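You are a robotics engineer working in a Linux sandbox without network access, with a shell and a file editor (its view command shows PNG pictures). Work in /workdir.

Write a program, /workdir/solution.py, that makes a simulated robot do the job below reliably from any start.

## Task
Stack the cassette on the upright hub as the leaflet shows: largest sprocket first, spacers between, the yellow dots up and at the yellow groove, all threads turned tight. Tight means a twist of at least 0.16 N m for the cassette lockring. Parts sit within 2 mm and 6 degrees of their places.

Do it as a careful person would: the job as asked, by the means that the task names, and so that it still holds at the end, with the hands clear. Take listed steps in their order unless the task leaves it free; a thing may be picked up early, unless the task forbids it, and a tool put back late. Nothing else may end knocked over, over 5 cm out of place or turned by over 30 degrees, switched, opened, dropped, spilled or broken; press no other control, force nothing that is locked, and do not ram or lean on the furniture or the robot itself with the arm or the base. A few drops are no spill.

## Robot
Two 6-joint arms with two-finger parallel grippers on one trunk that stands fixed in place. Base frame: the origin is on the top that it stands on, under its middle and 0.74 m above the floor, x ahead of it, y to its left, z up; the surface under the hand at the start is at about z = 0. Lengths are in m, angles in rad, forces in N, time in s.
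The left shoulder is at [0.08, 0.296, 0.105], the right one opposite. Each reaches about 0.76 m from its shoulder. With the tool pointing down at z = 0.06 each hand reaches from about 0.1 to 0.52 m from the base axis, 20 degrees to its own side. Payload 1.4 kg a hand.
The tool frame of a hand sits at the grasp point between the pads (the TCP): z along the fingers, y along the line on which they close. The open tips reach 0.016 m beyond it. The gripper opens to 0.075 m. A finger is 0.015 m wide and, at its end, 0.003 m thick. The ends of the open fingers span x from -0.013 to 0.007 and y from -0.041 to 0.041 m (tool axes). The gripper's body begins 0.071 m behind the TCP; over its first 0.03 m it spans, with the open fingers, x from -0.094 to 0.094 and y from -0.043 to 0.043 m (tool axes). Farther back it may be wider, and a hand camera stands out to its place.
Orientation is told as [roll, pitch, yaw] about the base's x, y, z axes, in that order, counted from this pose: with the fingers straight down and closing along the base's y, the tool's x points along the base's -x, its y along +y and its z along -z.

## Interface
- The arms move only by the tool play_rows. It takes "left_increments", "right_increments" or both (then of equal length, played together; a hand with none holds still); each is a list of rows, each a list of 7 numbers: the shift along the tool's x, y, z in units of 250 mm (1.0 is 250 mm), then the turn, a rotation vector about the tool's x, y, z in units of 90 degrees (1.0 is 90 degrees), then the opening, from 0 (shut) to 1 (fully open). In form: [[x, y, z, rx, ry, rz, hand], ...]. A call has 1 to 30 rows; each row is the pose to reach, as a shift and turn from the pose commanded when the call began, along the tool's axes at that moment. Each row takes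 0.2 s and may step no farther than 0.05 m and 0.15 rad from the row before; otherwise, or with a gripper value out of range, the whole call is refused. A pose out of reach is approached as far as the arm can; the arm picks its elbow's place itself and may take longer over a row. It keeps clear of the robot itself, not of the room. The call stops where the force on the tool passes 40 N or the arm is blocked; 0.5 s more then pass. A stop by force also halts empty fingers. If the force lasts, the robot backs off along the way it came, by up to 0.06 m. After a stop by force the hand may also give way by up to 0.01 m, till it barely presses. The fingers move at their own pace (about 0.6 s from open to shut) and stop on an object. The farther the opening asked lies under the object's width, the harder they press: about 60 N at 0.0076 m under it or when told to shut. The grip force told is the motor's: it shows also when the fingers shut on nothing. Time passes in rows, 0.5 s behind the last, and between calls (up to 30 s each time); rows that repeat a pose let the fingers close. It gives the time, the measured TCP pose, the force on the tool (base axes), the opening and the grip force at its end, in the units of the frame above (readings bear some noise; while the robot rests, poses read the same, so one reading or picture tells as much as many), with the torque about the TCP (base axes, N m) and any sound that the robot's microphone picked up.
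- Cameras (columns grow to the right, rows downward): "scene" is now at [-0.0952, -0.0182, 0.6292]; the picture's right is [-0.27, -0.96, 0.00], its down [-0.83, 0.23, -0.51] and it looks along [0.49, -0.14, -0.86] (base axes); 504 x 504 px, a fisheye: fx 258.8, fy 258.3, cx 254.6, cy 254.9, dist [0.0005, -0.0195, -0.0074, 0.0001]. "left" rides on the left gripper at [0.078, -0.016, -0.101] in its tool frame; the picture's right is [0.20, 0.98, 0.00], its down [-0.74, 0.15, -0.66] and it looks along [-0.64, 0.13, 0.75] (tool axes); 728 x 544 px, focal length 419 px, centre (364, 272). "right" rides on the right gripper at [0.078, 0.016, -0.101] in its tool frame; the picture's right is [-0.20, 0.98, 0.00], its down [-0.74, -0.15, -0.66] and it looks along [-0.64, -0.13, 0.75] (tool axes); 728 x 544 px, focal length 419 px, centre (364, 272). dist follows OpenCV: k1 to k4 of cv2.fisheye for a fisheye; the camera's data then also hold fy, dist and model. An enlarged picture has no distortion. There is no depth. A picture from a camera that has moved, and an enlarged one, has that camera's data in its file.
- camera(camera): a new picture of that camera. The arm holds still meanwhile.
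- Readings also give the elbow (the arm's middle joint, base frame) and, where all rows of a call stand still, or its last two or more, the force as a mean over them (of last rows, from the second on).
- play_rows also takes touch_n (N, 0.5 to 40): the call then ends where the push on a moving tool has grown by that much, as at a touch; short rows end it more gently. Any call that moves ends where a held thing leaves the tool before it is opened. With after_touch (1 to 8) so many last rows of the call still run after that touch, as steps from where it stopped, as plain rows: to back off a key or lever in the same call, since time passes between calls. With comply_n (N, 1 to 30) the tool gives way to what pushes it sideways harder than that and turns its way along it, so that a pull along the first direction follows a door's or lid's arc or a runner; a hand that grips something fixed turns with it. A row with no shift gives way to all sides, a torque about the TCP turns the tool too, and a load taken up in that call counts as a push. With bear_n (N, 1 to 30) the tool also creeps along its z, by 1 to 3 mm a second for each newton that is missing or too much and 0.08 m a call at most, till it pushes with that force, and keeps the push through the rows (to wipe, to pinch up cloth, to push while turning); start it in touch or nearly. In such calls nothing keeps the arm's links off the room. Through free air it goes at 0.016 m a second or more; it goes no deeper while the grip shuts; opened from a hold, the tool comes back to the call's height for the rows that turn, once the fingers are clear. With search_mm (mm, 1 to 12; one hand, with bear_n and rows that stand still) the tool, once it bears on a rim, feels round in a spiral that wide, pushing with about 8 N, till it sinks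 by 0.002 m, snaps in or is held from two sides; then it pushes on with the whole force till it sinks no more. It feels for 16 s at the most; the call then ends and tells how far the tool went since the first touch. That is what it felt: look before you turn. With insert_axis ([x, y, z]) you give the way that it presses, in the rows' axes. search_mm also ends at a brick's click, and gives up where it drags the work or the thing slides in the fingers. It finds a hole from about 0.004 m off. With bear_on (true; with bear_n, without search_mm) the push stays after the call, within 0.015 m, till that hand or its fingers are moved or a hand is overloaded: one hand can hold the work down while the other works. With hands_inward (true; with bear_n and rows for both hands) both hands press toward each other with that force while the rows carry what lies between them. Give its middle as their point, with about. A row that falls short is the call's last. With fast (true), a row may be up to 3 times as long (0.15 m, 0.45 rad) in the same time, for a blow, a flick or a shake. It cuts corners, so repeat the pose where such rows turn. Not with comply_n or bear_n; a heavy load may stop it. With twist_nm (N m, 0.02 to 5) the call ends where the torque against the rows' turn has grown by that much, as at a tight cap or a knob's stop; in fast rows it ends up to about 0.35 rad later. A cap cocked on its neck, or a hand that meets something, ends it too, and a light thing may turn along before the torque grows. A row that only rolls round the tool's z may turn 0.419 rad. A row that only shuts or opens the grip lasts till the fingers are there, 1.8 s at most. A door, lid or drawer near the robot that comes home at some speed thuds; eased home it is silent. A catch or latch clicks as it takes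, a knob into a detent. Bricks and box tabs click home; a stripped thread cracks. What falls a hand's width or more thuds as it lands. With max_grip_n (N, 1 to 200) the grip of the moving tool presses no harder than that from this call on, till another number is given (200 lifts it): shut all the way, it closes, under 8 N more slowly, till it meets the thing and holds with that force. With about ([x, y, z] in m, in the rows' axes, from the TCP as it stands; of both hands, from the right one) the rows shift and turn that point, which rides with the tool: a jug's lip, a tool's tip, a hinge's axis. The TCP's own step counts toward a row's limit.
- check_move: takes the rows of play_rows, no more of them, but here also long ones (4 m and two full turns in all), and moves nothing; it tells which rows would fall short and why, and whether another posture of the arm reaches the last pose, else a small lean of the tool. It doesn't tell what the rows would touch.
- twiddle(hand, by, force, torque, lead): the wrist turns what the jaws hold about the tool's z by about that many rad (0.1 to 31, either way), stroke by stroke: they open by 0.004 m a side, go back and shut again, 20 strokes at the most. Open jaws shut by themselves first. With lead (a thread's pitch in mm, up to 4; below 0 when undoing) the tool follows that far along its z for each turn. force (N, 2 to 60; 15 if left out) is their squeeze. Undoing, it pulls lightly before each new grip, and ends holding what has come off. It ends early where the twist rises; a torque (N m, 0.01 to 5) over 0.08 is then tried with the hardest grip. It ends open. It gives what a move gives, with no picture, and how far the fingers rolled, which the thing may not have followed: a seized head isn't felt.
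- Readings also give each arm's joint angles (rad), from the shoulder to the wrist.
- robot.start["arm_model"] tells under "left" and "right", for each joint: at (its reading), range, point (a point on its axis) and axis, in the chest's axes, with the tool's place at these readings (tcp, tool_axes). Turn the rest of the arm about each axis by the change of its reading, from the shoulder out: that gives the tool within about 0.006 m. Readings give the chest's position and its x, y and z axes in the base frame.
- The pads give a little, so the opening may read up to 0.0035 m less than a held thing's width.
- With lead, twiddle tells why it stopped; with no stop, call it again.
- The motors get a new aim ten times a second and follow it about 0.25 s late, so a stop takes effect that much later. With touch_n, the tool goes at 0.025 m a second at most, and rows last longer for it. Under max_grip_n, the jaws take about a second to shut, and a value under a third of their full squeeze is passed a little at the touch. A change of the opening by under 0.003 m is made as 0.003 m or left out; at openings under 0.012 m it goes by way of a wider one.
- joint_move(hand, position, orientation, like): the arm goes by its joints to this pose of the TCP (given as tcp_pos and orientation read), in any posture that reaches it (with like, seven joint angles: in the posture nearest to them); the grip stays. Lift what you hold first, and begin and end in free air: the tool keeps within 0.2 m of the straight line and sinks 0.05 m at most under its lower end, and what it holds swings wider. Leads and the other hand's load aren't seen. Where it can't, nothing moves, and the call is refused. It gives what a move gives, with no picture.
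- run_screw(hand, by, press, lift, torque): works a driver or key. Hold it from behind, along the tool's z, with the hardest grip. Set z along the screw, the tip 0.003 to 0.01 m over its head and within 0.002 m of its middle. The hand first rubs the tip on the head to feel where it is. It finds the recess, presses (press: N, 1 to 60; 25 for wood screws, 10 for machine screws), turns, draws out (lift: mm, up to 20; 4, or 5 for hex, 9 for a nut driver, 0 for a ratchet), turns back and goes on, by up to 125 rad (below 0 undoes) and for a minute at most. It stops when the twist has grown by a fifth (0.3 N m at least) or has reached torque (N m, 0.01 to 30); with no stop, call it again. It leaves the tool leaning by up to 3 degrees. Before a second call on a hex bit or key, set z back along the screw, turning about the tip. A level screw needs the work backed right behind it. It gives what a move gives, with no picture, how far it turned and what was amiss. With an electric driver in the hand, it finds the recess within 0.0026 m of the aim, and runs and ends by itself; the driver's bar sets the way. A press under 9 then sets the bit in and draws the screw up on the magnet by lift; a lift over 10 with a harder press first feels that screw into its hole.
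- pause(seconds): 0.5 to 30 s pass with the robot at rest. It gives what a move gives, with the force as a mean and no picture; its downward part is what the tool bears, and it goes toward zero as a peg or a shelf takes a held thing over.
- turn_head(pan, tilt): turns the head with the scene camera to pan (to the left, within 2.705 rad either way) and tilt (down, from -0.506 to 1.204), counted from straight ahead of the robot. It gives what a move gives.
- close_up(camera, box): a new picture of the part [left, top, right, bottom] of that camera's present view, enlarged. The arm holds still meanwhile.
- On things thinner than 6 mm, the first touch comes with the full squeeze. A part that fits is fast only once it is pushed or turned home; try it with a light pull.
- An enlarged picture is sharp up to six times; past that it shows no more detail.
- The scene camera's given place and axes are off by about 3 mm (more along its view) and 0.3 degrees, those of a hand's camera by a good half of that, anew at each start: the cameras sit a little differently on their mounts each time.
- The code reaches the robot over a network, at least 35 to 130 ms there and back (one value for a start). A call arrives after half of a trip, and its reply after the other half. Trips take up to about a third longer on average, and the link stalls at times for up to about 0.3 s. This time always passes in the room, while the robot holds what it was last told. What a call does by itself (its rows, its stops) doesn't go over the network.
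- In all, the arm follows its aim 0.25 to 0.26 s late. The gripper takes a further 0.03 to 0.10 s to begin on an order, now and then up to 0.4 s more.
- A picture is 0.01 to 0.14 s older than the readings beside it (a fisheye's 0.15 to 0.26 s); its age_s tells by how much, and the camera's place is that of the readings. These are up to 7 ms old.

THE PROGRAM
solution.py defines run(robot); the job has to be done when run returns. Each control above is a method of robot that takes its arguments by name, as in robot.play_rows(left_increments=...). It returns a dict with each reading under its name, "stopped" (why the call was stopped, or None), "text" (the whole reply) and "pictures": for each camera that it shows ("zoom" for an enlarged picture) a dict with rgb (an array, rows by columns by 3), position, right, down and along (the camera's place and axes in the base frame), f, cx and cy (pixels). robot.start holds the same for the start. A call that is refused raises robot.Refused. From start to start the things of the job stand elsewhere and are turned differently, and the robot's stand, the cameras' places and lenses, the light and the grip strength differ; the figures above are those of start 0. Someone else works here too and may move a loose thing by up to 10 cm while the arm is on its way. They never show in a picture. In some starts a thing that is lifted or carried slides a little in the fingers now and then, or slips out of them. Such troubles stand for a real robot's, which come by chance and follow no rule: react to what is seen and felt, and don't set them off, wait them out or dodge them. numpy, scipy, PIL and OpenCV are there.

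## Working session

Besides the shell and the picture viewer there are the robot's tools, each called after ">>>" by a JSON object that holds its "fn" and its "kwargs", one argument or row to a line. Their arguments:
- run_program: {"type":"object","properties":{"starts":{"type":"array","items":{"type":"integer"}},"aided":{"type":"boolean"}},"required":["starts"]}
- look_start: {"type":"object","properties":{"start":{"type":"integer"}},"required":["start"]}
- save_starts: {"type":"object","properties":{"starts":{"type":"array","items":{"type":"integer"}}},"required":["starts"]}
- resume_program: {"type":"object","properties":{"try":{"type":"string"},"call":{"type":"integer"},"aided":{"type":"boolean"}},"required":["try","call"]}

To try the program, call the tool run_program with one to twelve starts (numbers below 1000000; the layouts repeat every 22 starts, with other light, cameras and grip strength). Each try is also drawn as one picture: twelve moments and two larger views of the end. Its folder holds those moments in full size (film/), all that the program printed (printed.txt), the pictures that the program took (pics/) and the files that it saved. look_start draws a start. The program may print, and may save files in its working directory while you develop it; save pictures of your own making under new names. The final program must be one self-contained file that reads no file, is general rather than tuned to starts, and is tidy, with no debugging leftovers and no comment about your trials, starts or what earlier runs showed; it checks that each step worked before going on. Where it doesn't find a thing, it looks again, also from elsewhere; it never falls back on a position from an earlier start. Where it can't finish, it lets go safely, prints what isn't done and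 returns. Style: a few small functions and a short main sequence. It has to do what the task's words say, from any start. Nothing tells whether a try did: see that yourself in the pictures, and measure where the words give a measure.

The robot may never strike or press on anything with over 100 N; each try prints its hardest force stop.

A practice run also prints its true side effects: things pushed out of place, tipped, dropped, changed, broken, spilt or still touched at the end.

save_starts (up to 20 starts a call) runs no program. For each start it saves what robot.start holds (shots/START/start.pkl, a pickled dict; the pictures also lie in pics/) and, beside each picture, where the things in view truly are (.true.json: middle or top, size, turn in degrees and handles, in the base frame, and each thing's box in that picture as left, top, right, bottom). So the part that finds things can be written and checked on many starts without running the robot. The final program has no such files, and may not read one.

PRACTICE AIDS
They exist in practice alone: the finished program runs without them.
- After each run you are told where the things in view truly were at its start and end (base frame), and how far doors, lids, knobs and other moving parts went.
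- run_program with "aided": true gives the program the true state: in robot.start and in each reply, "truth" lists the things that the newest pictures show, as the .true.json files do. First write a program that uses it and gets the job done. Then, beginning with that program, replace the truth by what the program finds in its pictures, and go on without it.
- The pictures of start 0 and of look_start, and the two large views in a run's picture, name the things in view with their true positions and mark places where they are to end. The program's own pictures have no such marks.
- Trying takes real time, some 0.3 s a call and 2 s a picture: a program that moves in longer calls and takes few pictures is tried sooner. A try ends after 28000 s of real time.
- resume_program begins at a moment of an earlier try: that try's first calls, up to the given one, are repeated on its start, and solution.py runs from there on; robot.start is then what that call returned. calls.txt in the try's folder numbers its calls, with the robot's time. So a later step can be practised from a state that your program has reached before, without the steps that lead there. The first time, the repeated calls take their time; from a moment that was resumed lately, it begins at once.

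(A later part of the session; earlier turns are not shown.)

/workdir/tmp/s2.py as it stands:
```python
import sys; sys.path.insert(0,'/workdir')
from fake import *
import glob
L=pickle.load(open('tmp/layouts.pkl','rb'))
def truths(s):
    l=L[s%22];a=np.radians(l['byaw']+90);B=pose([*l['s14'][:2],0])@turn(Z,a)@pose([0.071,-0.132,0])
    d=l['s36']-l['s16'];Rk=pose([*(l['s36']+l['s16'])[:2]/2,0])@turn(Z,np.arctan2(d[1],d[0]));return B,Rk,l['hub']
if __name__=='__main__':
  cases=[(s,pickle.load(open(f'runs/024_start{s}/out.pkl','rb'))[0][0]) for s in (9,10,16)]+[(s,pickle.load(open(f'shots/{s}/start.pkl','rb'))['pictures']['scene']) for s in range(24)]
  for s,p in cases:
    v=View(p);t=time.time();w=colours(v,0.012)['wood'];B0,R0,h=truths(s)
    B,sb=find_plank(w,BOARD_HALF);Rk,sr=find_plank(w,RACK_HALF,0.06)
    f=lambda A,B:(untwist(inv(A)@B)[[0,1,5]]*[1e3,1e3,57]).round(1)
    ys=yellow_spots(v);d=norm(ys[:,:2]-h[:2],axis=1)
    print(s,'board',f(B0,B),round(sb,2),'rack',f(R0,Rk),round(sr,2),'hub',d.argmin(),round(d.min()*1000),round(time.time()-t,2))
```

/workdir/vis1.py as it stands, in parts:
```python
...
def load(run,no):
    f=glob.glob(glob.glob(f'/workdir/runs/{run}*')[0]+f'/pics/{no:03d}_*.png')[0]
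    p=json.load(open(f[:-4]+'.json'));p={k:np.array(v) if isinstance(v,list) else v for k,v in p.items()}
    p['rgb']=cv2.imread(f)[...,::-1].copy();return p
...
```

```bash
cd /workdir; cat runs/031_start0/log.txt | cut -c1-220
```

```text
[1 0s 1r] f001 __init__ share 0.91 off [ 0.6 -0.  -2. ] [-0.  0. -0.] at [385.9 219.8 129.4]
[2 0s 2r] f002 __init__ share 0.96 off [-0.  -0.1 -0.1] [-0.  0.  0.] at [ 396.9 -297.7  120.8]
[11 22s 15r] f003 find_hub share 1.0 off [-5.7 -0.7 -7.1] [0. 0. 0.] at [311.4  60.2 153.5]
[11 22s 15r] f004 find_hub share 0.91 off [ 0.1  0.1 -0. ] [ 0. -0.  0.] at [304.1  58.6 162. ]
[14 35s 22r] f005 calibrate share 0.93 off [-14.5  -7.7  -4.4] [-1.1  5.4  2.8] at [318.7  66.3 157.6]
[16 38s 25r] f006 calibrate share 0.79 off [1.8 0.  4. ] [-0.6  0.2  0.3] at [302.3  58.6 166. ]
[18 42s 29r] f007 calibrate share 0.9 off [-1.2  1.9  1.5] [-0.6  0.3 -0.1] at [305.4  56.8 163.5]
[18 42s 29r] error right [ 0.35  0.14 -0.62  0.2  -0.19  7.19] [ -9.39 -11.31  -3.  ]
[22 57s 37r] f008 calibrate share 0.89 off [-5.1 -5.3  0.1] [ 0.5  2.8 -4. ] at [309.2  63.9 162.1]
[24 60s 40r] f009 calibrate share 0.92 off [-1.7 -1.6  0. ] [-0.5 -0.4 -0.6] at [305.8  60.2 162. ]
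[26 65s 44r] f010 calibrate share 0.78 off [1.2 2.  0.4] [ 0.5 -0.4  0.1] at [302.9  56.6 162.4]
[26 65s 44r] error left [-0.15  0.03  0.01 -0.25  0.59 -5.28] [-8.9  -2.31 -1.94]
[26 65s 44r] CHECKPOINT 0 call 26
[26 65s 45r] plan 36 left from 5 tip 95 side 1 turn 0 rolled 0.0 0.2
[28 71s 49r] f011 spot_racked share 0.63 off [-1.8  3.4 -2.7] [-0.9  1.2  0.2] at [480.8 282.6  84.7]
[33 80s 55r] pinch_racked left P [474.6 343.7  97.1] lag [-0.2  0.1  0.1] [-0.1  0.1 -0. ] F [3.5, 1.1, 0.9] w 1.1 59.7
[35 82s 58r] lift_from_slot left P [464.2 343.2 117.3] lag [-0.3  1.7 -5.6] [0.6 0.7 0.1] F [1.5, 1.4, -0.6] w 1.1 59.4
[38 92s 67r] f012 seen_pinch share 0.64 off [-7.2 -2.  -5. ] [0.1 0.4 0. ] at [311.   60.4 171.3]
[38 92s 67r] grip change [-2.8 -1.1  0. ] [0.1 0.4 0. ]
[45 101s 75r]   wiggle (0.001, 0.025, 1) part [-0.3  0.1 -4.5] [-0.4  0.2 -0.3] aim [ 0.5  0.2 -4.4] [-0.7 -0.   0.2] F [0.1, 1.1, 1.3] w 1.1
[46 104s 78r]   wiggle (0.001, 0.025, 1) part [ -0.2  -0.8 -12.2] [-0.3 -0.   0.1] aim [ 0.5  0.2 -9.9] [-0.7 -0.   0.2] F [0.3, 2.9, -0.4] w 1.1
[47 106s 80r]   wiggle (0.001, 0.025, 1) part [  0.3  -0.3 -18.8] [-0.4 -0.2 -0.1] aim [  0.5   0.2 -17.6] [-0.7 -0.   0.2] F [-0.4, 4.7, 0.3] w 1.1
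[48 109s 82r]   wiggle (0.001, 0.025, 1) part [  0.4  -0.1 -24.3] [-0.6  0.1 -0. ] aim [  0.5   0.2 -24.2] [-0.7 -0.   0.2] F [0.0, 1.8, -0.8] w 1.1
[49 112s 84r]   wiggle (0.001, 0.025, 1) part [  0.6  -0.4 -31. ] [-0.5 -0.  -0.1] aim [  0.5   0.2 -29.7] [-0.7 -0.   0.2] F [-0.5, 0.6, -0.1] w 1.1
[50 114s 87r]   wiggle (0.001, 0.025, 1) part [  0.9  -0.4 -36.9] [-0.5 -0.   0. ] aim [  0.5   0.2 -36.5] [-0.7 -0.   0.2] F [0.2, 1.9, -0.5] w 1.1
[50 114s 87r] slip_on -> -36.9 depth -31.3
[55 126s 94r] f013 find_stacked share 0.74 off [-4.8 -0.6 -6.1] [ 0.2 -0.   0. ] at [309.   59.2 119.1]
[55 126s 94r] STACKED the 36 tooth sprocket [-0.1  0.3 -0.1] [ 0.2 -0.   0. ]
[55 126s 94r] CHECKPOINT 1 call 55
[55 126s 94r] plan spacer 1 right lean 25 head 30 turn -160 0.3
[58 135s 99r] f014 spot_pegged share 0.98 off [-1.6  0.3 -2. ] [ 0.1  0.6 -0. ] at [ 346.8 -120.9   25.2]
[66 145s 105r] fetch_pegged right P [ 343.4 -123.1   67.3] lag [-0.7 -0.5 -2. ] [-0.2  0.3 -0.1] F [0.4, -1.2, -0.4] w 39.2 59.5
[68 148s 108r] f015 line_up share 0.82 off [-0.7 -0.5 -0.2] [-1.  -0.2  0. ] at [304.5  57.6 186.7]
[68 148s 109r] f016 line_up share 0.84 off [ 0.4 -0.   1.4] [-0.5 -0.4 -0.1] at [303.7  58.7 163.4]
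[71 154s 113r]   wiggle (0.001, 0.025, 1) part [-0.4  0.  -3.8] [ 0.2  0.2 -0.1] aim [ 0.5 -0.2 -2.7] [-0.2  0.5  0. ] F [-0.4, 1.0, 0.3] w 39.2
[72 156s 115r]   wiggle (0.001, 0.025, 1) part [-0.8 -0.  -8. ] [ 0.1  0.4 -0.2] aim [ 0.5 -0.2 -7.5] [-0.2  0.5  0. ] F [-0.7, -1.4, -0.9] w 39.2
[73 159s 117r]   wiggle (0.001, 0.025, 1) part [ -0.9   0.4 -11.6] [-0.1  0.6 -0. ] aim [  0.4  -0.2 -11.7] [-0.2  0.5  0. ] F [-1.9, -3.6, -1.9] w 39.2
[74 162s 119r]   wiggle (0.001, 0.025, 1) part [ -0.8  -0.5 -14.8] [-0.1  0.6 -0.2] aim [  0.4  -0.1 -15.2] [-0.2  0.5  0. ] F [0.6, 1.8, 0.9] w 39.2
[75 164s 121r]   wiggle (0.001, 0.025, 1) part [ -0.5  -0.1 -17.2] [-0.   0.6 -0.2] aim [  0.4  -0.1 -18.4] [-0.2  0.5  0. ] F [-1.0, 0.7, -0.1] w 39.2
[76 167s 123r]   wiggle (0.001, 0.025, 1) part [ -0.1  -0.7 -20.4] [-0.2  0.4 -0. ] aim [  0.4  -0.1 -20.8] [-0.2  0.5  0. ] F [2.6, 3.4, 1.5] w 39.2
[77 170s 125r]   wiggle (0.001, 0.025, 1) part [ -0.7  -0.1 -23.9] [ 0.1  0.5 -0. ] aim [  0.4  -0.1 -24. ] [-0.2  0.5  0. ] F [2.2, 1.4, 1.8] w 39.2
[78 172s 127r]   wiggle (0.001, 0.025, 1) part [ -0.7  -0.3 -26.6] [-0.1  0.6 -0.2] aim [  0.3  -0.  -27.5] [-0.2  0.5  0. ] F [0.7, -0.4, 1.6] w 39.2
[79 175s 129r]   wiggle (0.001, 0.025, 1) part [ -0.4  -0.2 -30.7] [0.  0.5 0. ] aim [  0.3  -0.  -30.3] [-0.2  0.5  0. ] F [2.7, 3.8, 1.5] w 39.2
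[80 177s 131r]   wiggle (0.001, 0.025, 1) part [ -0.5  -0.9 -32.2] [-0.4  0.7 -0.2] aim [  0.3   0.  -34.4] [-0.2  0.5  0. ] F [-2.4, -2.6, 0.2] w 39.2
[81 182s 135r]   wiggle (0.002, 0.037000000000000005, 2) part [ -0.6  -0.5 -32.1] [-0.4  0.7 -0.2] aim [  0.3   0.  -35.9] [-0.2  0.5  0. ] F [0.3, 0.3, 1.4] w 39.2
[82 189s 141r]   wiggle (0.003, 0.049, 3) part [ -1.2  -0.6 -32.1] [-0.6  0.9 -0.4] aim [  0.3   0.  -35.8] [-0.2  0.5  0. ] F [-0.5, 0.9, 1.6] w 39.2
[82 189s 141r] slip_on -> -32.1 depth -32.8
[88 201s 149r] f017 find_stacked share 0.78 off [-3.1 -0.8 -3.1] [ 0.2 -0.2 -0. ] at [307.2  59.4 124. ]
[88 201s 149r] STACKED spacer 1 [ 0.  -0.2  0.8] [ 0.2 -0.2 -0. ]
[88 201s 149r] CHECKPOINT 2 call 88
[88 201s 149r] plan 32 left from 0 tip 75 side 1 turn 0 rolled 0.0 0.2
[90 206s 152r] f018 spot_racked share 0.73 off [ 0.4  0.1 -0.1] [-0.1  1.4  0.1] at [442.7 279.7  77. ]
[94 213s 157r] pinch_racked left P [438.1 331.5 105. ] lag [-0.1  0.1 -0.1] [ 0.  0. -0.] F [0.0, 1.3, 1.1] w 0.7 59.5
[97 216s 161r] lift_from_slot left P [426.6 331.4 125.8] lag [-1.3  0.6 -3.9] [ 0.3  1.  -0.2] F [0.6, -0.1, -0.4] w 0.7 59.0
[100 226s 169r] f019 seen_pinch share 0.65 off [-4.4 -3.1 -5.4] [-0.1  0.4  0.5] at [309.8  61.5 171. ]
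[100 226s 169r] grip change [ 0.3 -2.   0. ] [-0.1  0.4  0.5]
[107 236s 175r]   wiggle (0.001, 0.025, 1) part [-0.6 -0.7 -4.4] [ 0.3 -0.   0.1] aim [ 0.   0.1 -3.5] [0.1 0.  0.1] F [-0.5, -1.7, -1.5] w 0.7
[108 238s 177r]   wiggle (0.001, 0.025, 1) part [ 0.8 -0.5 -9.6] [ 0.1 -0.2 -0. ] aim [ 0.   0.1 -8.8] [0.1 0.  0.1] F [-0.1, -1.2, -0.7] w 0.7
[109 241s 179r]   wiggle (0.001, 0.025, 1) part [  0.4  -0.9 -15.3] [ 0.2 -0.3 -0. ] aim [  0.    0.1 -14.1] [0.1 0.  0.1] F [-0.6, 1.5, 0.0] w 0.7
[110 244s 181r]   wiggle (0.001, 0.025, 1) part [ -0.4  -0.6 -20.2] [ 0.4  0.1 -0.2] aim [  0.    0.1 -19.7] [0.1 0.  0.1] F [-1.1, 2.6, -0.2] w 0.7
[111 246s 184r]   wiggle (0.001, 0.025, 1) part [  0.1  -1.1 -25.2] [ 0.5 -0.   0.1] aim [  0.    0.1 -24.7] [0.1 0.  0.1] F [-0.9, 2.5, 0.3] w 0.7
[112 249s 188r]   wiggle (0.001, 0.025, 1) part [  0.3  -0.8 -27.5] [ 0.5  0.1 -0.2] aim [  0.    0.1 -29.7] [0.1 0.  0.1] F [-1.0, 2.2, 1.2] w 0.7
[112 249s 188r] slip_on -> -27.5 depth -27.3
[116 259s 195r] f020 find_stacked share 0.44 off [-4.3 -0.5 -4.4] [ 0.1  3.6 -0.2] at [308.5  59.1 124.7]
[116 259s 195r] STACKED the 32 tooth sprocket [-0.1  0.3  0.9] [ 0.1  3.6 -0.2]
[116 259s 195r] CHECKPOINT 3 call 116
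[116 259s 195r] plan spacer 2 right lean 25 head 20 turn -150 0.3
[118 267s 200r] f021 spot_pegged share 0.96 off [ 0.4 -0.3 -0.8] [ 0.   0.6 -0. ] at [ 340.9 -193.    24.4]
[126 277s 206r] fetch_pegged right P [ 338.3 -193.4   66.4] lag [-0.  -0.1 -2.6] [-0.1  0.2 -0. ] F [-0.4, 0.2, -1.4] w 39.2 60.2
[128 280s 210r] f022 line_up share 0.88 off [-0.6 -0.5 -0.4] [-0.8 -0.1  0. ] at [304.1  57.2 185.7]
[128 280s 210r] f023 line_up share 0.8 off [ 0.4 -0.1  1.6] [-0.3 -0.5 -0.1] at [303.8  58.8 163.5]
[131 286s 214r]   wiggle (0.001, 0.025, 1) part [-0.5 -0.1 -3.7] [-0.3  0.3 -0.4] aim [ 0.9 -0.6 -2.5] [-0.4  0.4 -0.3] F [0.2, 0.7, 0.0] w 39.2
[132 288s 216r]   wiggle (0.001, 0.025, 1) part [-0.2 -0.5 -9. ] [-0.2  0.6 -0.6] aim [ 0.9 -0.6 -7.3] [-0.4  0.4 -0.3] F [0.1, 0.6, 0.9] w 39.2
[133 291s 218r]   wiggle (0.001, 0.025, 1) part [ -0.2  -0.5 -12.1] [-0.3  0.3 -0.4] aim [  0.8  -0.5 -12.6] [-0.4  0.4 -0.3] F [1.2, 1.0, 1.2] w 39.2
[134 294s 220r]   wiggle (0.001, 0.025, 1) part [ -0.2  -0.4 -17.1] [-0.4  0.6 -0.5] aim [  0.8  -0.5 -15.7] [-0.4  0.4 -0.3] F [0.8, 1.6, 0.1] w 39.2
[135 296s 221r]   wiggle (0.001, 0.025, 1) part [ -0.   -1.  -20.1] [-0.4  0.5 -0.4] aim [  0.7  -0.5 -20.6] [-0.4  0.4 -0.3] F [3.0, 3.0, 1.5] w 39.2
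[136 299s 223r]   wiggle (0.001, 0.025, 1) part [ -0.3  -0.4 -23.7] [-0.2  0.4 -0.5] aim [  0.7  -0.5 -23.6] [-0.4  0.4 -0.3] F [0.2, 0.1, 0.3] w 39.2
[137 301s 225r]   wiggle (0.001, 0.025, 1) part [  0.1  -0.6 -27.3] [-0.4  0.3 -0.5] aim [  0.7  -0.5 -27.2] [-0.4  0.4 -0.3] F [2.2, 2.6, 1.6] w 39.2
[138 304s 229r]   wiggle (0.001, 0.025, 1) part [ -0.7  -0.8 -28.8] [-0.6  0.6 -0.5] aim [  0.6  -0.4 -30.9] [-0.4  0.4 -0.3] F [0.6, 1.2, 0.6] w 39.2
[139 309s 238r]   wiggle (0.002, 0.037000000000000005, 2) part [ -0.3  -0.9 -29. ] [-0.6  0.7 -0.5] aim [  0.6  -0.4 -32.4] [-0.4  0.4 -0.3] F [-1.3, -2.2, -1.3] w 39.2
[139 309s 238r] slip_on -> -29.0 depth -28.9
[145 321s 247r] f024 find_stacked share 0.75 off [-3.1 -0.9 -3. ] [-0.3  0.2 -0. ] at [307.2  59.5 128.1]
[145 321s 247r] STACKED spacer 2 [ 0.  -0.3  1. ] [-0.3  0.2 -0. ]
[145 321s 247r] CHECKPOINT 4 call 145
[145 321s 247r] plan 28 left from -5 tip 40 side -1 turn 0 rolled 0.0 0.3
[147 328s 252r] f025 spot_racked share 0.62 off [-2.  -2.7  2.8] [ 0.3  1.8 -0.3] at [401.9 273.7  67. ]
[155 339s 259r] pinch_racked left P [401.4 300.9 118.7] lag [ 0.3  0.3 -0. ] [-0.  -0.1 -0. ] F [-0.3, -1.0, 0.6] w 1.1 60.5
[157 342s 262r] lift_from_slot left P [388.4 299.9 138.5] lag [-0.3  0.  -3. ] [-0.4  0.9  0.1] F [1.0, -0.1, -1.3] w 1.1 59.7
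[160 351s 271r] f026 seen_pinch share 0.67 off [-6.6  0.5 -5.3] [-0.3  0.7  1. ] at [312.3  59.4 170.2]
[160 351s 271r] grip change [-1.9  1.3  0. ] [-0.3  0.7  1. ]
[164 357s 276r]   wiggle (0.001, 0.025, 1) part [ 0.6 -0.1 -4.1] [ 0.5  0.2 -0.3] aim [ 0.7  0.7 -3.1] [0.9 0.2 0. ] F [1.2, 1.1, 0.2] w 1.1
[165 360s 278r]   wiggle (0.001, 0.025, 1) part [  0.2  -0.1 -11.9] [-0.3 -0.1  0. ] aim [ 0.7  0.7 -8.2] [0.9 0.2 0. ] F [0.0, 1.6, -0.7] w 1.1
[166 362s 281r]   wiggle (0.001, 0.025, 1) part [  0.1  -0.5 -18.7] [ 0.3 -0.  -0.1] aim [  0.7   0.7 -16. ] [0.9 0.2 0. ] F [-0.2, 1.0, -0.4] w 1.1
[167 365s 285r]   wiggle (0.001, 0.025, 1) part [  0.5  -0.5 -22.8] [0.9 0.3 0. ] aim [  0.7   0.7 -22.7] [0.9 0.2 0. ] F [0.1, 1.9, -0.4] w 1.1
[168 368s 291r]   wiggle (0.001, 0.025, 1) part [  0.5  -0.3 -25.3] [1.5 0.4 0. ] aim [  0.7   0.7 -26.9] [0.9 0.2 0. ] F [-0.1, 1.4, 1.0] w 1.1
[168 368s 291r] slip_on -> -25.3 depth -23.4
[173 379s 302r] f027 find_stacked share 0.55 off [-6.  -1.1 -7.5] [ 0.4 -0.2 -0. ] at [310.1  59.7 125.5]
[173 379s 302r] STACKED the 28 tooth sprocket [-0.   0.1 -0.1] [ 0.4 -0.2 -0. ]
[173 379s 302r] CHECKPOINT end call 173
```

```bash
cd /workdir; cat runs/031_start16/log.txt | cut -c1-200 | grep -v "calibrate\|find_hub"
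```

```text
[1 0s 1r] f001 __init__ share 0.99 off [ 0.9  0.2 -4.7] [ 0.  -0.  -0.2] at [396.2 297.  126. ]
[2 0s 2r] f002 __init__ share 0.86 off [-1.5 -1.2  3. ] [ 0.   0.  -0.1] at [ 309.2 -298.4  123.5]
[17 39s 26r] error right [0.33 0.22 0.32 1.36 0.3  1.67] [ 4.77 -5.5  -0.2 ]
[25 64s 43r] error left [-1.21  0.21 -0.06 -3.41  0.6   3.68] [-2.01 -8.44 -9.36]
[25 64s 43r] CHECKPOINT 0 call 25
[25 64s 43r] plan 36 right from -5 tip 85 side 1 turn 0 rolled 0.0 0.2
[30 83s 54r] f011 spot_racked share 0.68 off [-2.2  3.6  0.6] [ 0.7  0.9 -1.5] at [ 379.3 -173.7   84.2]
[35 91s 60r] pinch_racked right P [ 365.2 -115.9  105.2] lag [-0.2  0.1 -0.3] [-0.2  0.2  0. ] F [-1.1, -0.4, 0.0] w 1.2 49.9
[37 93s 63r] lift_from_slot right P [ 365.9 -115.4  125.3] lag [ 0.7  1.  -3.3] [0.  0.3 0. ] F [1.1, 0.7, -0.3] w 1.2 50.2
[40 103s 73r] f012 seen_pinch share 0.54 off [ 1.4 -4.1  1.1] [-3.8  0.9 -0.2] at [ 262.5 -435.3  175.2]
[40 103s 73r] grip change [ 0.6 -3.2  0. ] [-3.8  0.9 -0.2]
[46 111s 80r]   wiggle (0.001, 0.025, 1) part [ 0.4 -0.9 -1.5] [-1.7 -0.1 -0. ] aim [-0.  -0.  -3.5] [-0.3  0.1 -0.2] F [-0.7, 1.7, 1.6] w 1.2
[47 114s 82r]   wiggle (0.001, 0.025, 1) part [-0.3 -0.2 -2.2] [-2.1  0.3 -0.8] aim [-0. -0. -6.] [-0.3  0.1 -0.2] F [0.6, 0.9, 2.4] w 1.2
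[48 119s 87r]   wiggle (0.002, 0.037000000000000005, 2) part [-0.4  0.4 -2.3] [-1.8  0.1 -0.4] aim [-0.  -0.  -6.6] [-0.3  0.1 -0.2] F [-0.5, 0.6, 4.4] w 1.2
[49 125s 93r]   wiggle (0.003, 0.049, 3) part [ 0.4  0.  -2.4] [-2.   0.2 -0.7] aim [-0.  -0.  -6.8] [-0.3  0.1 -0.2] F [-1.4, 0.7, 4.8] w 1.2
[49 125s 93r] slip_on -> -2.4 depth -31.3
[50 125s 94r] f013 seen_pinch share 0.56 off [ 0.9 -3.3  7. ] [2.  0.8 0.3] at [ 261.5 -437.   166.7]
[50 125s 94r] grip change [-1.8 -0.1  3.6] [2.  0.8 0.3]
[53 130s 98r]   wiggle (0.001, 0.025, 1) part [1.4 0.8 1. ] [-1.2  0.2 -0.1] aim [ 0.3  0.5 -2.6] [-0.2  0.1 -0. ] F [1.4, 3.2, 3.4] w 1.2
[54 133s 101r]   wiggle (0.001, 0.025, 1) part [-0.4  0.1 -4.5] [-0.2  0.1 -0. ] aim [ 0.3  0.5 -2.7] [-0.2  0.1 -0. ] F [0.0, 0.8, 0.4] w 1.2
[55 136s 104r]   wiggle (0.001, 0.025, 1) part [ -0.    1.2 -10.8] [-0.1 -0.3 -0.3] aim [ 0.3  0.5 -8.1] [-0.2  0.1 -0. ] F [1.8, 3.5, -0.3] w 1.2
[56 138s 106r]   wiggle (0.001, 0.025, 1) part [ -0.1   0.3 -16.9] [-0.4  0.1 -0.5] aim [  0.3   0.5 -14.4] [-0.2  0.1 -0. ] F [0.7, 1.0, -0.4] w 1.2
[57 141s 109r]   wiggle (0.001, 0.025, 1) part [ -0.7   0.  -22.6] [-0.3 -0.1 -0.6] aim [  0.3   0.4 -20.5] [-0.2  0.1 -0. ] F [0.7, -0.4, -3.1] w 1.2
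[58 144s 111r]   wiggle (0.001, 0.025, 1) part [  0.2   0.5 -30. ] [-0.2 -0.  -0.3] aim [  0.3   0.4 -26.2] [-0.2  0.1 -0. ] F [0.5, 2.2, -0.9] w 1.2
[59 146s 114r]   wiggle (0.001, 0.025, 1) part [  0.3   0.6 -35.3] [-0.6 -0.1 -0.3] aim [  0.3   0.4 -33.6] [-0.2  0.1 -0. ] F [-0.1, 0.8, -0.1] w 1.2
[59 146s 114r] slip_on -> -35.3 depth -31.3
[63 153s 118r] f014 find_stacked share 0.67 off [ 3.8 -4.1  4.6] [0.2 0.2 0. ] at [ 259.1 -436.   129.9]
[63 153s 118r] STACKED the 36 tooth sprocket [ 0.2  0.1 -0.5] [0.2 0.2 0. ]
[63 153s 118r] CHECKPOINT 1 call 63
[63 153s 118r] plan spacer 1 right lean 25 head -40 turn -180 0.2
[65 157s 121r] f015 spot_pegged share 0.96 off [7.9 2.1 2.8] [-1.1  0.   0. ] at [ 194.8 -603.6   30. ]
[73 167s 127r] fetch_pegged right P [ 193.8 -600.1   70.6] lag [-0.   1.1 -3. ] [ 0.2  0.2 -0. ] F [0.0, 0.0, -1.1] w 39.6 49.8
[75 171s 130r] f016 line_up share 0.84 off [ 0.3 -0.  -0.2] [-0.5  0.1 -0. ] at [ 261.6 -438.6  186.3]
[75 171s 131r] f017 line_up share 0.87 off [-0.4 -0.3 -0.2] [0.5 0.1 0.4] at [ 263.3 -439.8  161.8]
[81 179s 137r]   wiggle (0.001, 0.025, 1) part [ 0.2 -0.1 -3.7] [ 0.1 -0.1 -0.2] aim [ 0.7  0.1 -4. ] [-0.2 -0.1 -0.2] F [-0.1, -1.0, -1.1] w 39.6
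[82 182s 138r]   wiggle (0.001, 0.025, 1) part [ 0.7  0.4 -9.1] [ 0.1 -0.1 -0.3] aim [ 0.7  0.1 -8.7] [-0.2 -0.1 -0.2] F [0.8, -0.1, 0.3] w 39.6
[83 185s 140r]   wiggle (0.001, 0.025, 1) part [  0.5  -0.  -12.2] [-0.  -0.  -0.6] aim [  0.7   0.  -14. ] [-0.2 -0.1 -0.2] F [-0.5, 0.3, 0.0] w 39.6
[84 187s 142r]   wiggle (0.001, 0.025, 1) part [  0.6   0.1 -16.2] [ 0.3 -0.  -0.2] aim [  0.7  -0.  -17.1] [-0.2 -0.1 -0.2] F [0.8, -0.3, 0.3] w 39.6
[85 190s 144r]   wiggle (0.001, 0.025, 1) part [  0.5   0.2 -20.8] [ 0.1  0.  -0.3] aim [  0.7  -0.  -21.2] [-0.2 -0.1 -0.2] F [0.5, -0.1, 0.5] w 39.6
[86 192s 145r]   wiggle (0.001, 0.025, 1) part [  0.7   0.4 -26.3] [-0.2 -0.1 -0.4] aim [  0.8  -0.1 -25.8] [-0.2 -0.1 -0.2] F [0.5, 0.5, 0.1] w 39.6
[87 195s 147r]   wiggle (0.001, 0.025, 1) part [  1.2   0.7 -30.1] [ 0.1  0.  -0.8] aim [  0.8  -0.1 -31.2] [-0.2 -0.1 -0.2] F [1.0, 0.0, 1.5] w 39.6
[88 198s 150r]   wiggle (0.001, 0.025, 1) part [  0.4   0.4 -31.7] [ 0.1  0.4 -0.3] aim [  0.8  -0.2 -35.1] [-0.2 -0.1 -0.2] F [0.2, 1.2, 3.0] w 39.6
[89 202s 154r]   wiggle (0.002, 0.037000000000000005, 2) part [  0.5   0.6 -31.7] [ 0.3  0.4 -0.8] aim [  0.8  -0.2 -36.7] [-0.2 -0.1 -0.2] F [0.2, 1.0, 4.1] w 39.6
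[90 209s 160r]   wiggle (0.003, 0.049, 3) part [  0.6   0.8 -31.8] [ 0.3  0.6 -0.7] aim [  0.8  -0.2 -36.7] [-0.2 -0.1 -0.2] F [-0.6, 1.2, 2.8] w 39.6
[90 209s 160r] slip_on -> -31.8 depth -32.8
[95 217s 165r] f018 find_stacked share 0.78 off [ 0.4 -0.8  0.7] [ 0.9  0.7 -0. ] at [ 262.4 -439.3  127.9]
[95 217s 165r] STACKED spacer 1 [-0.2 -0.2 -0.1] [ 0.9  0.7 -0. ]
[95 217s 165r] CHECKPOINT 2 call 95
[95 217s 165r] plan 32 right from -5 tip 85 side 1 turn 0 rolled 0.0 0.2
[98 226s 171r] f019 spot_racked share 0.7 off [ 0.4 -1.3  1.2] [-0.   1.1 -1.2] at [ 341.  -183.3   76.5]
[103 233s 176r] pinch_racked right P [ 329.4 -132.9   96. ] lag [-0.5  0.6 -0.3] [-0.2  0.1  0.1] F [0.2, 0.2, 0.2] w 1.2 49.8
[104 235s 178r] lift_from_slot right P [ 330.3 -132.5  115.9] lag [ 0.4  0.1 -1.1] [-0.   0.1 -0. ] F [-1.5, 0.0, -0.8] w 1.2 49.9
[107 244s 188r] f020 seen_pinch share 0.53 off [ 1.1 -2.7  1.5] [-3.9  1.2 -0.4] at [ 258.4 -436.1  178.2]
[107 244s 188r] grip change [-0.  -1.4  0. ] [-3.9  1.2 -0.4]
[113 252s 194r]   wiggle (0.001, 0.025, 1) part [-1.7  0.5 -2.2] [-2.  -0.2 -0.2] aim [-2.   2.3 -4.4] [-0.4 -0.2 -0.3] F [-0.8, 0.5, 2.4] w 1.2
[114 255s 197r]   wiggle (0.001, 0.025, 1) part [-1.4  1.6 -2.9] [-1.7 -0.1 -0.1] aim [-2.   2.3 -7.6] [-0.4 -0.2 -0.3] F [1.6, 2.3, 3.4] w 1.2
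[115 260s 202r]   wiggle (0.002, 0.037000000000000005, 2) part [-2.8  1.7 -3. ] [-1.6  0.1 -0.3] aim [-2.   2.3 -8.3] [-0.4 -0.2 -0.3] F [-0.1, 2.4, 5.1] w 1.2
[116 266s 209r]   wiggle (0.003, 0.049, 3) part [-2.2  1.7 -2.8] [-1.7  0.2 -0.5] aim [-2.   2.3 -8.4] [-0.4 -0.2 -0.3] F [0.1, 1.3, 5.9] w 1.2
[116 266s 209r] slip_on -> -2.8 depth -27.3
[117 266s 210r] f021 seen_pinch share 0.5 off [ 0.9 -2.8  6.5] [ 1.8  0.4 -0.1] at [ 264.1 -439.2  165.8]
[117 266s 210r] grip change [-1.1 -0.4  3.9] [ 1.8  0.4 -0.1]
[123 275s 217r]   wiggle (0.001, 0.025, 1) part [-0.1  0.5 -4.7] [-0.3  0.1 -0.7] aim [-0.4  1.3 -3.9] [-0.3  0.2 -0.2] F [0.9, 1.5, 0.3] w 1.2
[124 277s 219r]   wiggle (0.001, 0.025, 1) part [ -0.6  -0.  -11. ] [-0.2  0.2  0.1] aim [-0.4  1.3 -9.6] [-0.3  0.2 -0.2] F [-0.1, 2.1, -0.4] w 1.2
[125 280s 222r]   wiggle (0.001, 0.025, 1) part [  0.2   0.8 -16.7] [-0.2  0.2 -0.5] aim [ -0.4   1.3 -15.9] [-0.3  0.2 -0.2] F [1.3, 2.8, 1.2] w 1.2
[126 282s 225r]   wiggle (0.001, 0.025, 1) part [ -0.3   0.5 -21.2] [-0.4  0.1 -0. ] aim [ -0.4   1.3 -21.5] [-0.3  0.2 -0.2] F [-0.1, 2.1, 0.2] w 1.2
[127 285s 228r]   wiggle (0.001, 0.025, 1) part [  0.2   0.7 -21.7] [-0.9  0.5 -0.2] aim [ -0.4   1.3 -26. ] [-0.3  0.2 -0.2] F [0.8, 2.0, 4.8] w 1.2
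[128 290s 234r]   wiggle (0.002, 0.037000000000000005, 2) part [  0.2   1.3 -21.9] [-0.4  0.5 -0.4] aim [ -0.4   1.3 -26.5] [-0.3  0.2 -0.2] F [2.4, 4.4, 8.1] w 1.2
[129 296s 242r]   wiggle (0.003, 0.049, 3) part [ -0.2   0.6 -21.9] [-0.8  0.5 -0.5] aim [ -0.4   1.3 -26.7] [-0.3  0.2 -0.2] F [-1.1, 3.1, 5.6] w 1.2
[129 296s 242r] slip_on -> -21.9 depth -27.3
[133 303s 248r] f022 find_stacked share 0.63 off [ 2.3 -2.7  2.9] [0.4 0.3 0.1] at [ 260.5 -437.4  132.1]
[133 303s 248r] STACKED the 32 tooth sprocket [ 0.  -0.  -0.3] [0.4 0.3 0.1]
[133 303s 248r] CHECKPOINT 3 call 133
[133 303s 248r] plan spacer 2 right lean 25 head -50 turn -170 0.2
[135 307s 251r] f023 spot_pegged share 0.95 off [ 0.1 -0.7  1.1] [-1.3  0.   0. ] at [ 164.8 -669.8   31.1]
[142 316s 256r] fetch_pegged right P [ 163.8 -665.    70.1] lag [ 0.3  2.1 -4.2] [ 0.4  0.1 -0.1] F [-0.4, -1.0, -0.5] w 39.2 49.7
[144 319s 260r] f024 line_up share 0.8 off [-0.   0.6  0.9] [-0.9  0.1 -0. ] at [ 259.9 -440.2  188.5]
[144 319s 260r] f025 line_up share 0.89 off [-0.6  0.2 -0.1] [0.5 0.1 0.5] at [ 263.4 -440.3  161.9]
[148 326s 265r]   wiggle (0.001, 0.025, 1) part [ 0.2  0.8 -5. ] [ 0.  -0.4 -0.2] aim [-1.7  0.7 -5.1] [ 0.  -0.3 -0.1] F [1.8, 1.1, 0.8] w 39.2
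[149 329s 267r]   wiggle (0.001, 0.025, 1) part [  0.8   0.8 -10.9] [ 0.1 -0.5 -0.5] aim [ -1.7   0.6 -11. ] [ 0.  -0.3 -0.1] F [0.4, -0.4, -0.4] w 39.2
[150 331s 269r]   wiggle (0.001, 0.025, 1) part [  0.    0.4 -17.2] [-0.1 -0.7 -0.1] aim [ -1.7   0.6 -17. ] [ 0.  -0.3 -0.1] F [-0.2, 0.9, 0.5] w 39.2
[151 334s 271r]   wiggle (0.001, 0.025, 1) part [  0.4   0.5 -23.9] [-0.  -0.6 -0.3] aim [ -1.7   0.5 -23.2] [ 0.  -0.3 -0.1] F [0.6, 0.0, 1.1] w 39.2
[152 336s 274r]   wiggle (0.001, 0.025, 1) part [  0.3   0.1 -26.9] [ 0.4 -0.1 -0.7] aim [ -1.7   0.4 -30. ] [ 0.  -0.3 -0.1] F [-1.7, 1.4, 1.4] w 39.2
[153 339s 278r]   wiggle (0.001, 0.025, 1) part [  0.5   0.5 -27.1] [ 0.4  0.3 -0.6] aim [ -1.7   0.4 -33. ] [ 0.  -0.3 -0.1] F [-0.5, 1.3, 4.9] w 39.2
[154 344s 286r]   wiggle (0.002, 0.037000000000000005, 2) part [  0.6   0.6 -27.3] [ 0.6  0.5 -0.6] aim [ -1.7   0.4 -33.2] [ 0.  -0.3 -0.1] F [-0.2, 0.3, 4.7] w 39.2
[155 350s 298r]   wiggle (0.003, 0.049, 3) part [  0.6   0.6 -27.3] [ 0.5  0.4 -0.9] aim [ -1.7   0.4 -33.3] [ 0.  -0.3 -0.1] F [-0.7, 0.8, 3.1] w 39.2
[155 350s 298r] slip_on -> -27.3 depth -28.9
[160 358s 305r] f026 find_stacked share 0.78 off [ 0.4 -0.8  0.6] [ 0.9  0.8 -0. ] at [ 262.4 -439.3  131.8]
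[160 358s 305r] STACKED spacer 2 [-0.2 -0.1 -0.2] [ 0.9  0.8 -0. ]
[160 358s 305r] CHECKPOINT 4 call 160
[160 358s 306r] plan 28 right from -10 tip 65 side 1 turn 0 rolled 0.0 0.2
[163 367s 311r] f027 spot_racked share 0.72 off [ 0.4  1.  -0.8] [-0.   1.1 -1.3] at [ 304.1 -190.3   68.9]
[168 375s 317r] pinch_racked right P [ 294.6 -153.7  104.2] lag [-0.2 -0.2 -0.1] [-0.1  0.  -0.1] F [0.7, 0.1, 0.0] w 1.2 49.6
[170 378s 320r] lift_from_slot right P [ 294.5 -153.   125.7] lag [-1.5  0.6 -2.9] [-0.2  0.4  0.2] F [0.2, -0.6, -0.8] w 1.2 49.7
[173 387s 328r] f028 seen_pinch share 0.3 off [-0.1 -3.  -1. ] [-4.4  1.3 -0.2] at [ 262.8 -437.   172.6]
```

```bash
cd /workdir; cat sheet.py; cat tmp/ld.py; python3 - <<'E'
import cv2,glob,numpy as np
r='runs/031_start16/'
ims=[cv2.imread(glob.glob(r+f'f{n:03d}*.jpg')[0]) for n in (12,13,20,28)]
print([i.shape for i in ims])
ims=[cv2.resize(i,(700,700)) for i in ims]
cv2.imwrite('tmp/a.png',np.vstack([np.hstack(ims[:2]),np.hstack(ims[2:])]))
E
```

```text
import cv2,glob,sys,numpy as np,os
def sheet(files,out='tmp/a.png',cols=3,w=600):
    ims=[]
    for f in files:
        im=cv2.imread(f) if isinstance(f,str) else f
        h=int(w*544/728);s=min(w/im.shape[1],h/im.shape[0])
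        im2=cv2.resize(im,None,fx=s,fy=s,interpolation=cv2.INTER_AREA)
        c=np.zeros((h,w,3),np.uint8);c[:min(h,im2.shape[0]),:min(w,im2.shape[1])]=im2[:h,:w]
        if isinstance(f,str): cv2.putText(c,os.path.basename(f)[:-4],(5,18),0,0.6,(0,255,255),2)
        ims.append(c)
    while len(ims)%cols: ims.append(np.zeros_like(ims[0]))
    cv2.imwrite(out,np.vstack([np.hstack(ims[i:i+cols]) for i in range(0,len(ims),cols)]))
if __name__=='__main__':
    run=sorted(glob.glob(f'runs/{sys.argv[1]}*'))[-1];cols=int(sys.argv[2]);w=int(sys.argv[3])
    fs=[]
    for a in sys.argv[4:]: fs+=sorted(glob.glob(f'{run}/pics/{int(a):03d}_*.png')) if a.isdigit() else sorted(glob.glob(f'{run}/{a}'))
    sheet(fs,cols=cols,w=w)
import sys; sys.path.insert(0,'/workdir')
import pickle,glob,cv2,numpy as np
from main import *
import dev
View.fit=dev._fit;View.find=dev._find
from dev import overlay,mm
def ld(run,n):
    p,place,guess,fit=pickle.load(open(glob.glob(f'/workdir/runs/{run}*/f{n:03d}.pkl')[0],'rb'))
    p['rgb']=cv2.imdecode(p['rgb'],1);return View(p,place),guess,fit
def rect(v,T,half=0.08,n=700,z=0):
    s=np.linspace(-half,half,n);g=np.stack(np.meshgrid(-s,-s,z,indexing='ij'),-1)[:,:,0]
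    px=v.pixels(apply(T,g)).astype(np.float32)
    return cv2.remap(v.picture['rgb'][...,::-1].copy(),px[...,0],px[...,1],cv2.INTER_CUBIC)
[(504, 504, 3), (504, 504, 3), (504, 504, 3), (504, 504, 3)]
```

View /workdir/tmp/a.png

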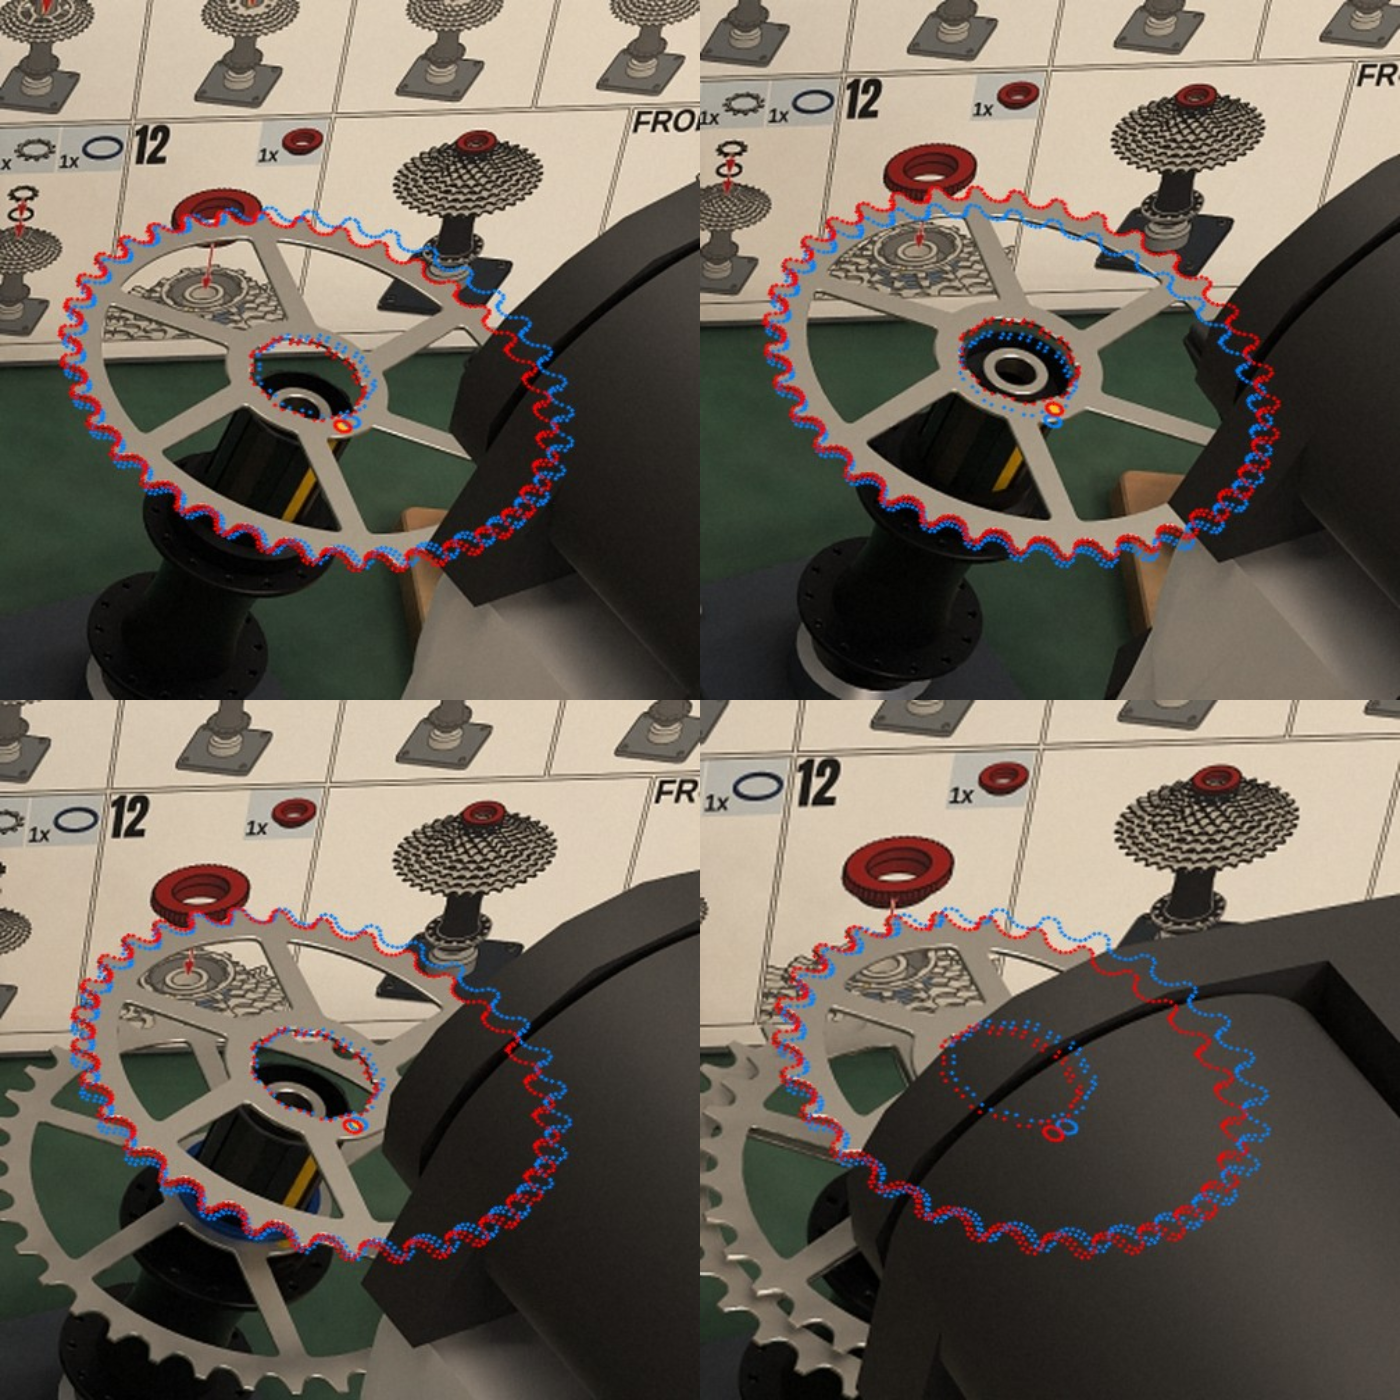

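```bash
cd /workdir; cat tmp/p6.py; cat fake.py | head -60; python3 - <<'E'
import pickle
L=pickle.load(open('tmp/layouts.pkl','rb'))
print(type(L), L[0] if isinstance(L,list) else list(L.items())[0])
E
```

```text
import sys; sys.path.insert(0,'/workdir/tmp')
from s2 import *
def setup(s):
    b=Bench(Fake(s));B,R,h=truths(s);b.board,b.rack,b.hub=B,R,pose([*h[:2],HUB_HEIGHT])@turn(Z,np.pi)
    v=View(pickle.load(open(f'shots/{s}/start.pkl','rb'))['pictures']['scene'])
    class C:
        def gap(s,balls): return np.full(balls.shape[:-2],1.0)
    b.clutter=C();return b
if __name__=='__main__':
  for s in range(22):
    b=setup(s);out=[];t=time.time()
    for part in b.parts:
        if part.peg is not None:
            try:
                arm,grip,T=plan_edge_grip(b,part);peg=b.board@part.peg
                r=min(least_room(arm,[peg@grip,lifted(peg,.03)@grip],wide_enough(part),'board'),least_room(arm,[lifted(b.hub,h)@T@grip for h in (.03,part.seat)],wide_enough(part),'hub'))
                out.append(f'{arm.hand[0]}{round(np.degrees(np.arccos(-grip[2,2])))}/{round(r*1000)}')
            except Trouble: out.append('XXX')
        else: b.racked.remove(part)
        b.stacked.append(part)
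    print(s,' '.join(out),round(time.time()-t,1))
import sys; sys.path.insert(0,'/workdir')
from main import *
import pickle,time
np.set_printoptions(precision=3,suppress=True,linewidth=200)
class Fake:
    def __init__(s,n):
        s.start=pickle.load(open(f'/workdir/shots/{n}/start.pkl','rb'));s.r=dict(s.start);s.rows=0
    def camera(s,camera):
        p=s.start['pictures'].get(camera)
        return dict(s.r,pictures={camera:p})
    def play_rows(s,**kw):
        for h in ('left','right'):
            if h+'_increments' in kw:
                rows=np.array(kw[h+'_increments']);s.rows+=len(rows)
                T0=pose(s.r[h+'_tcp_pos'],Rotation.from_euler('xyz',s.r[h+'_orientation']).as_matrix())@DOWN
                Ts=np.concatenate([T0[None],T0@twist(rows[:,:6]*ROW_UNITS)]);st=untwist(inv(Ts[:-1])@Ts[1:])
                assert norm(st[:,:3],axis=1).max()<0.05 and norm(st[:,3:],axis=1).max()<0.15
                T=Ts[-1]@DOWN;s.r=dict(s.r);s.r[h+'_tcp_pos']=T[:3,3];s.r[h+'_orientation']=Rotation.from_matrix(T[:3,:3]).as_euler('xyz');s.r[h+'_gripper_width']=rows[-1,6]*0.075;s.r['stopped']=None
        return s.r
<class 'dict'> (0, {'hub': array([0.30913371, 0.05898936, 0.16      ]), 's36': array([0.486, 0.287, 0.086]), 's16': array([0.257, 0.267, 0.046]), 'ryaw': 95.0, 's14': array([ 0.273, -0.086,  0.025]), 'byaw': -95.0})
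```

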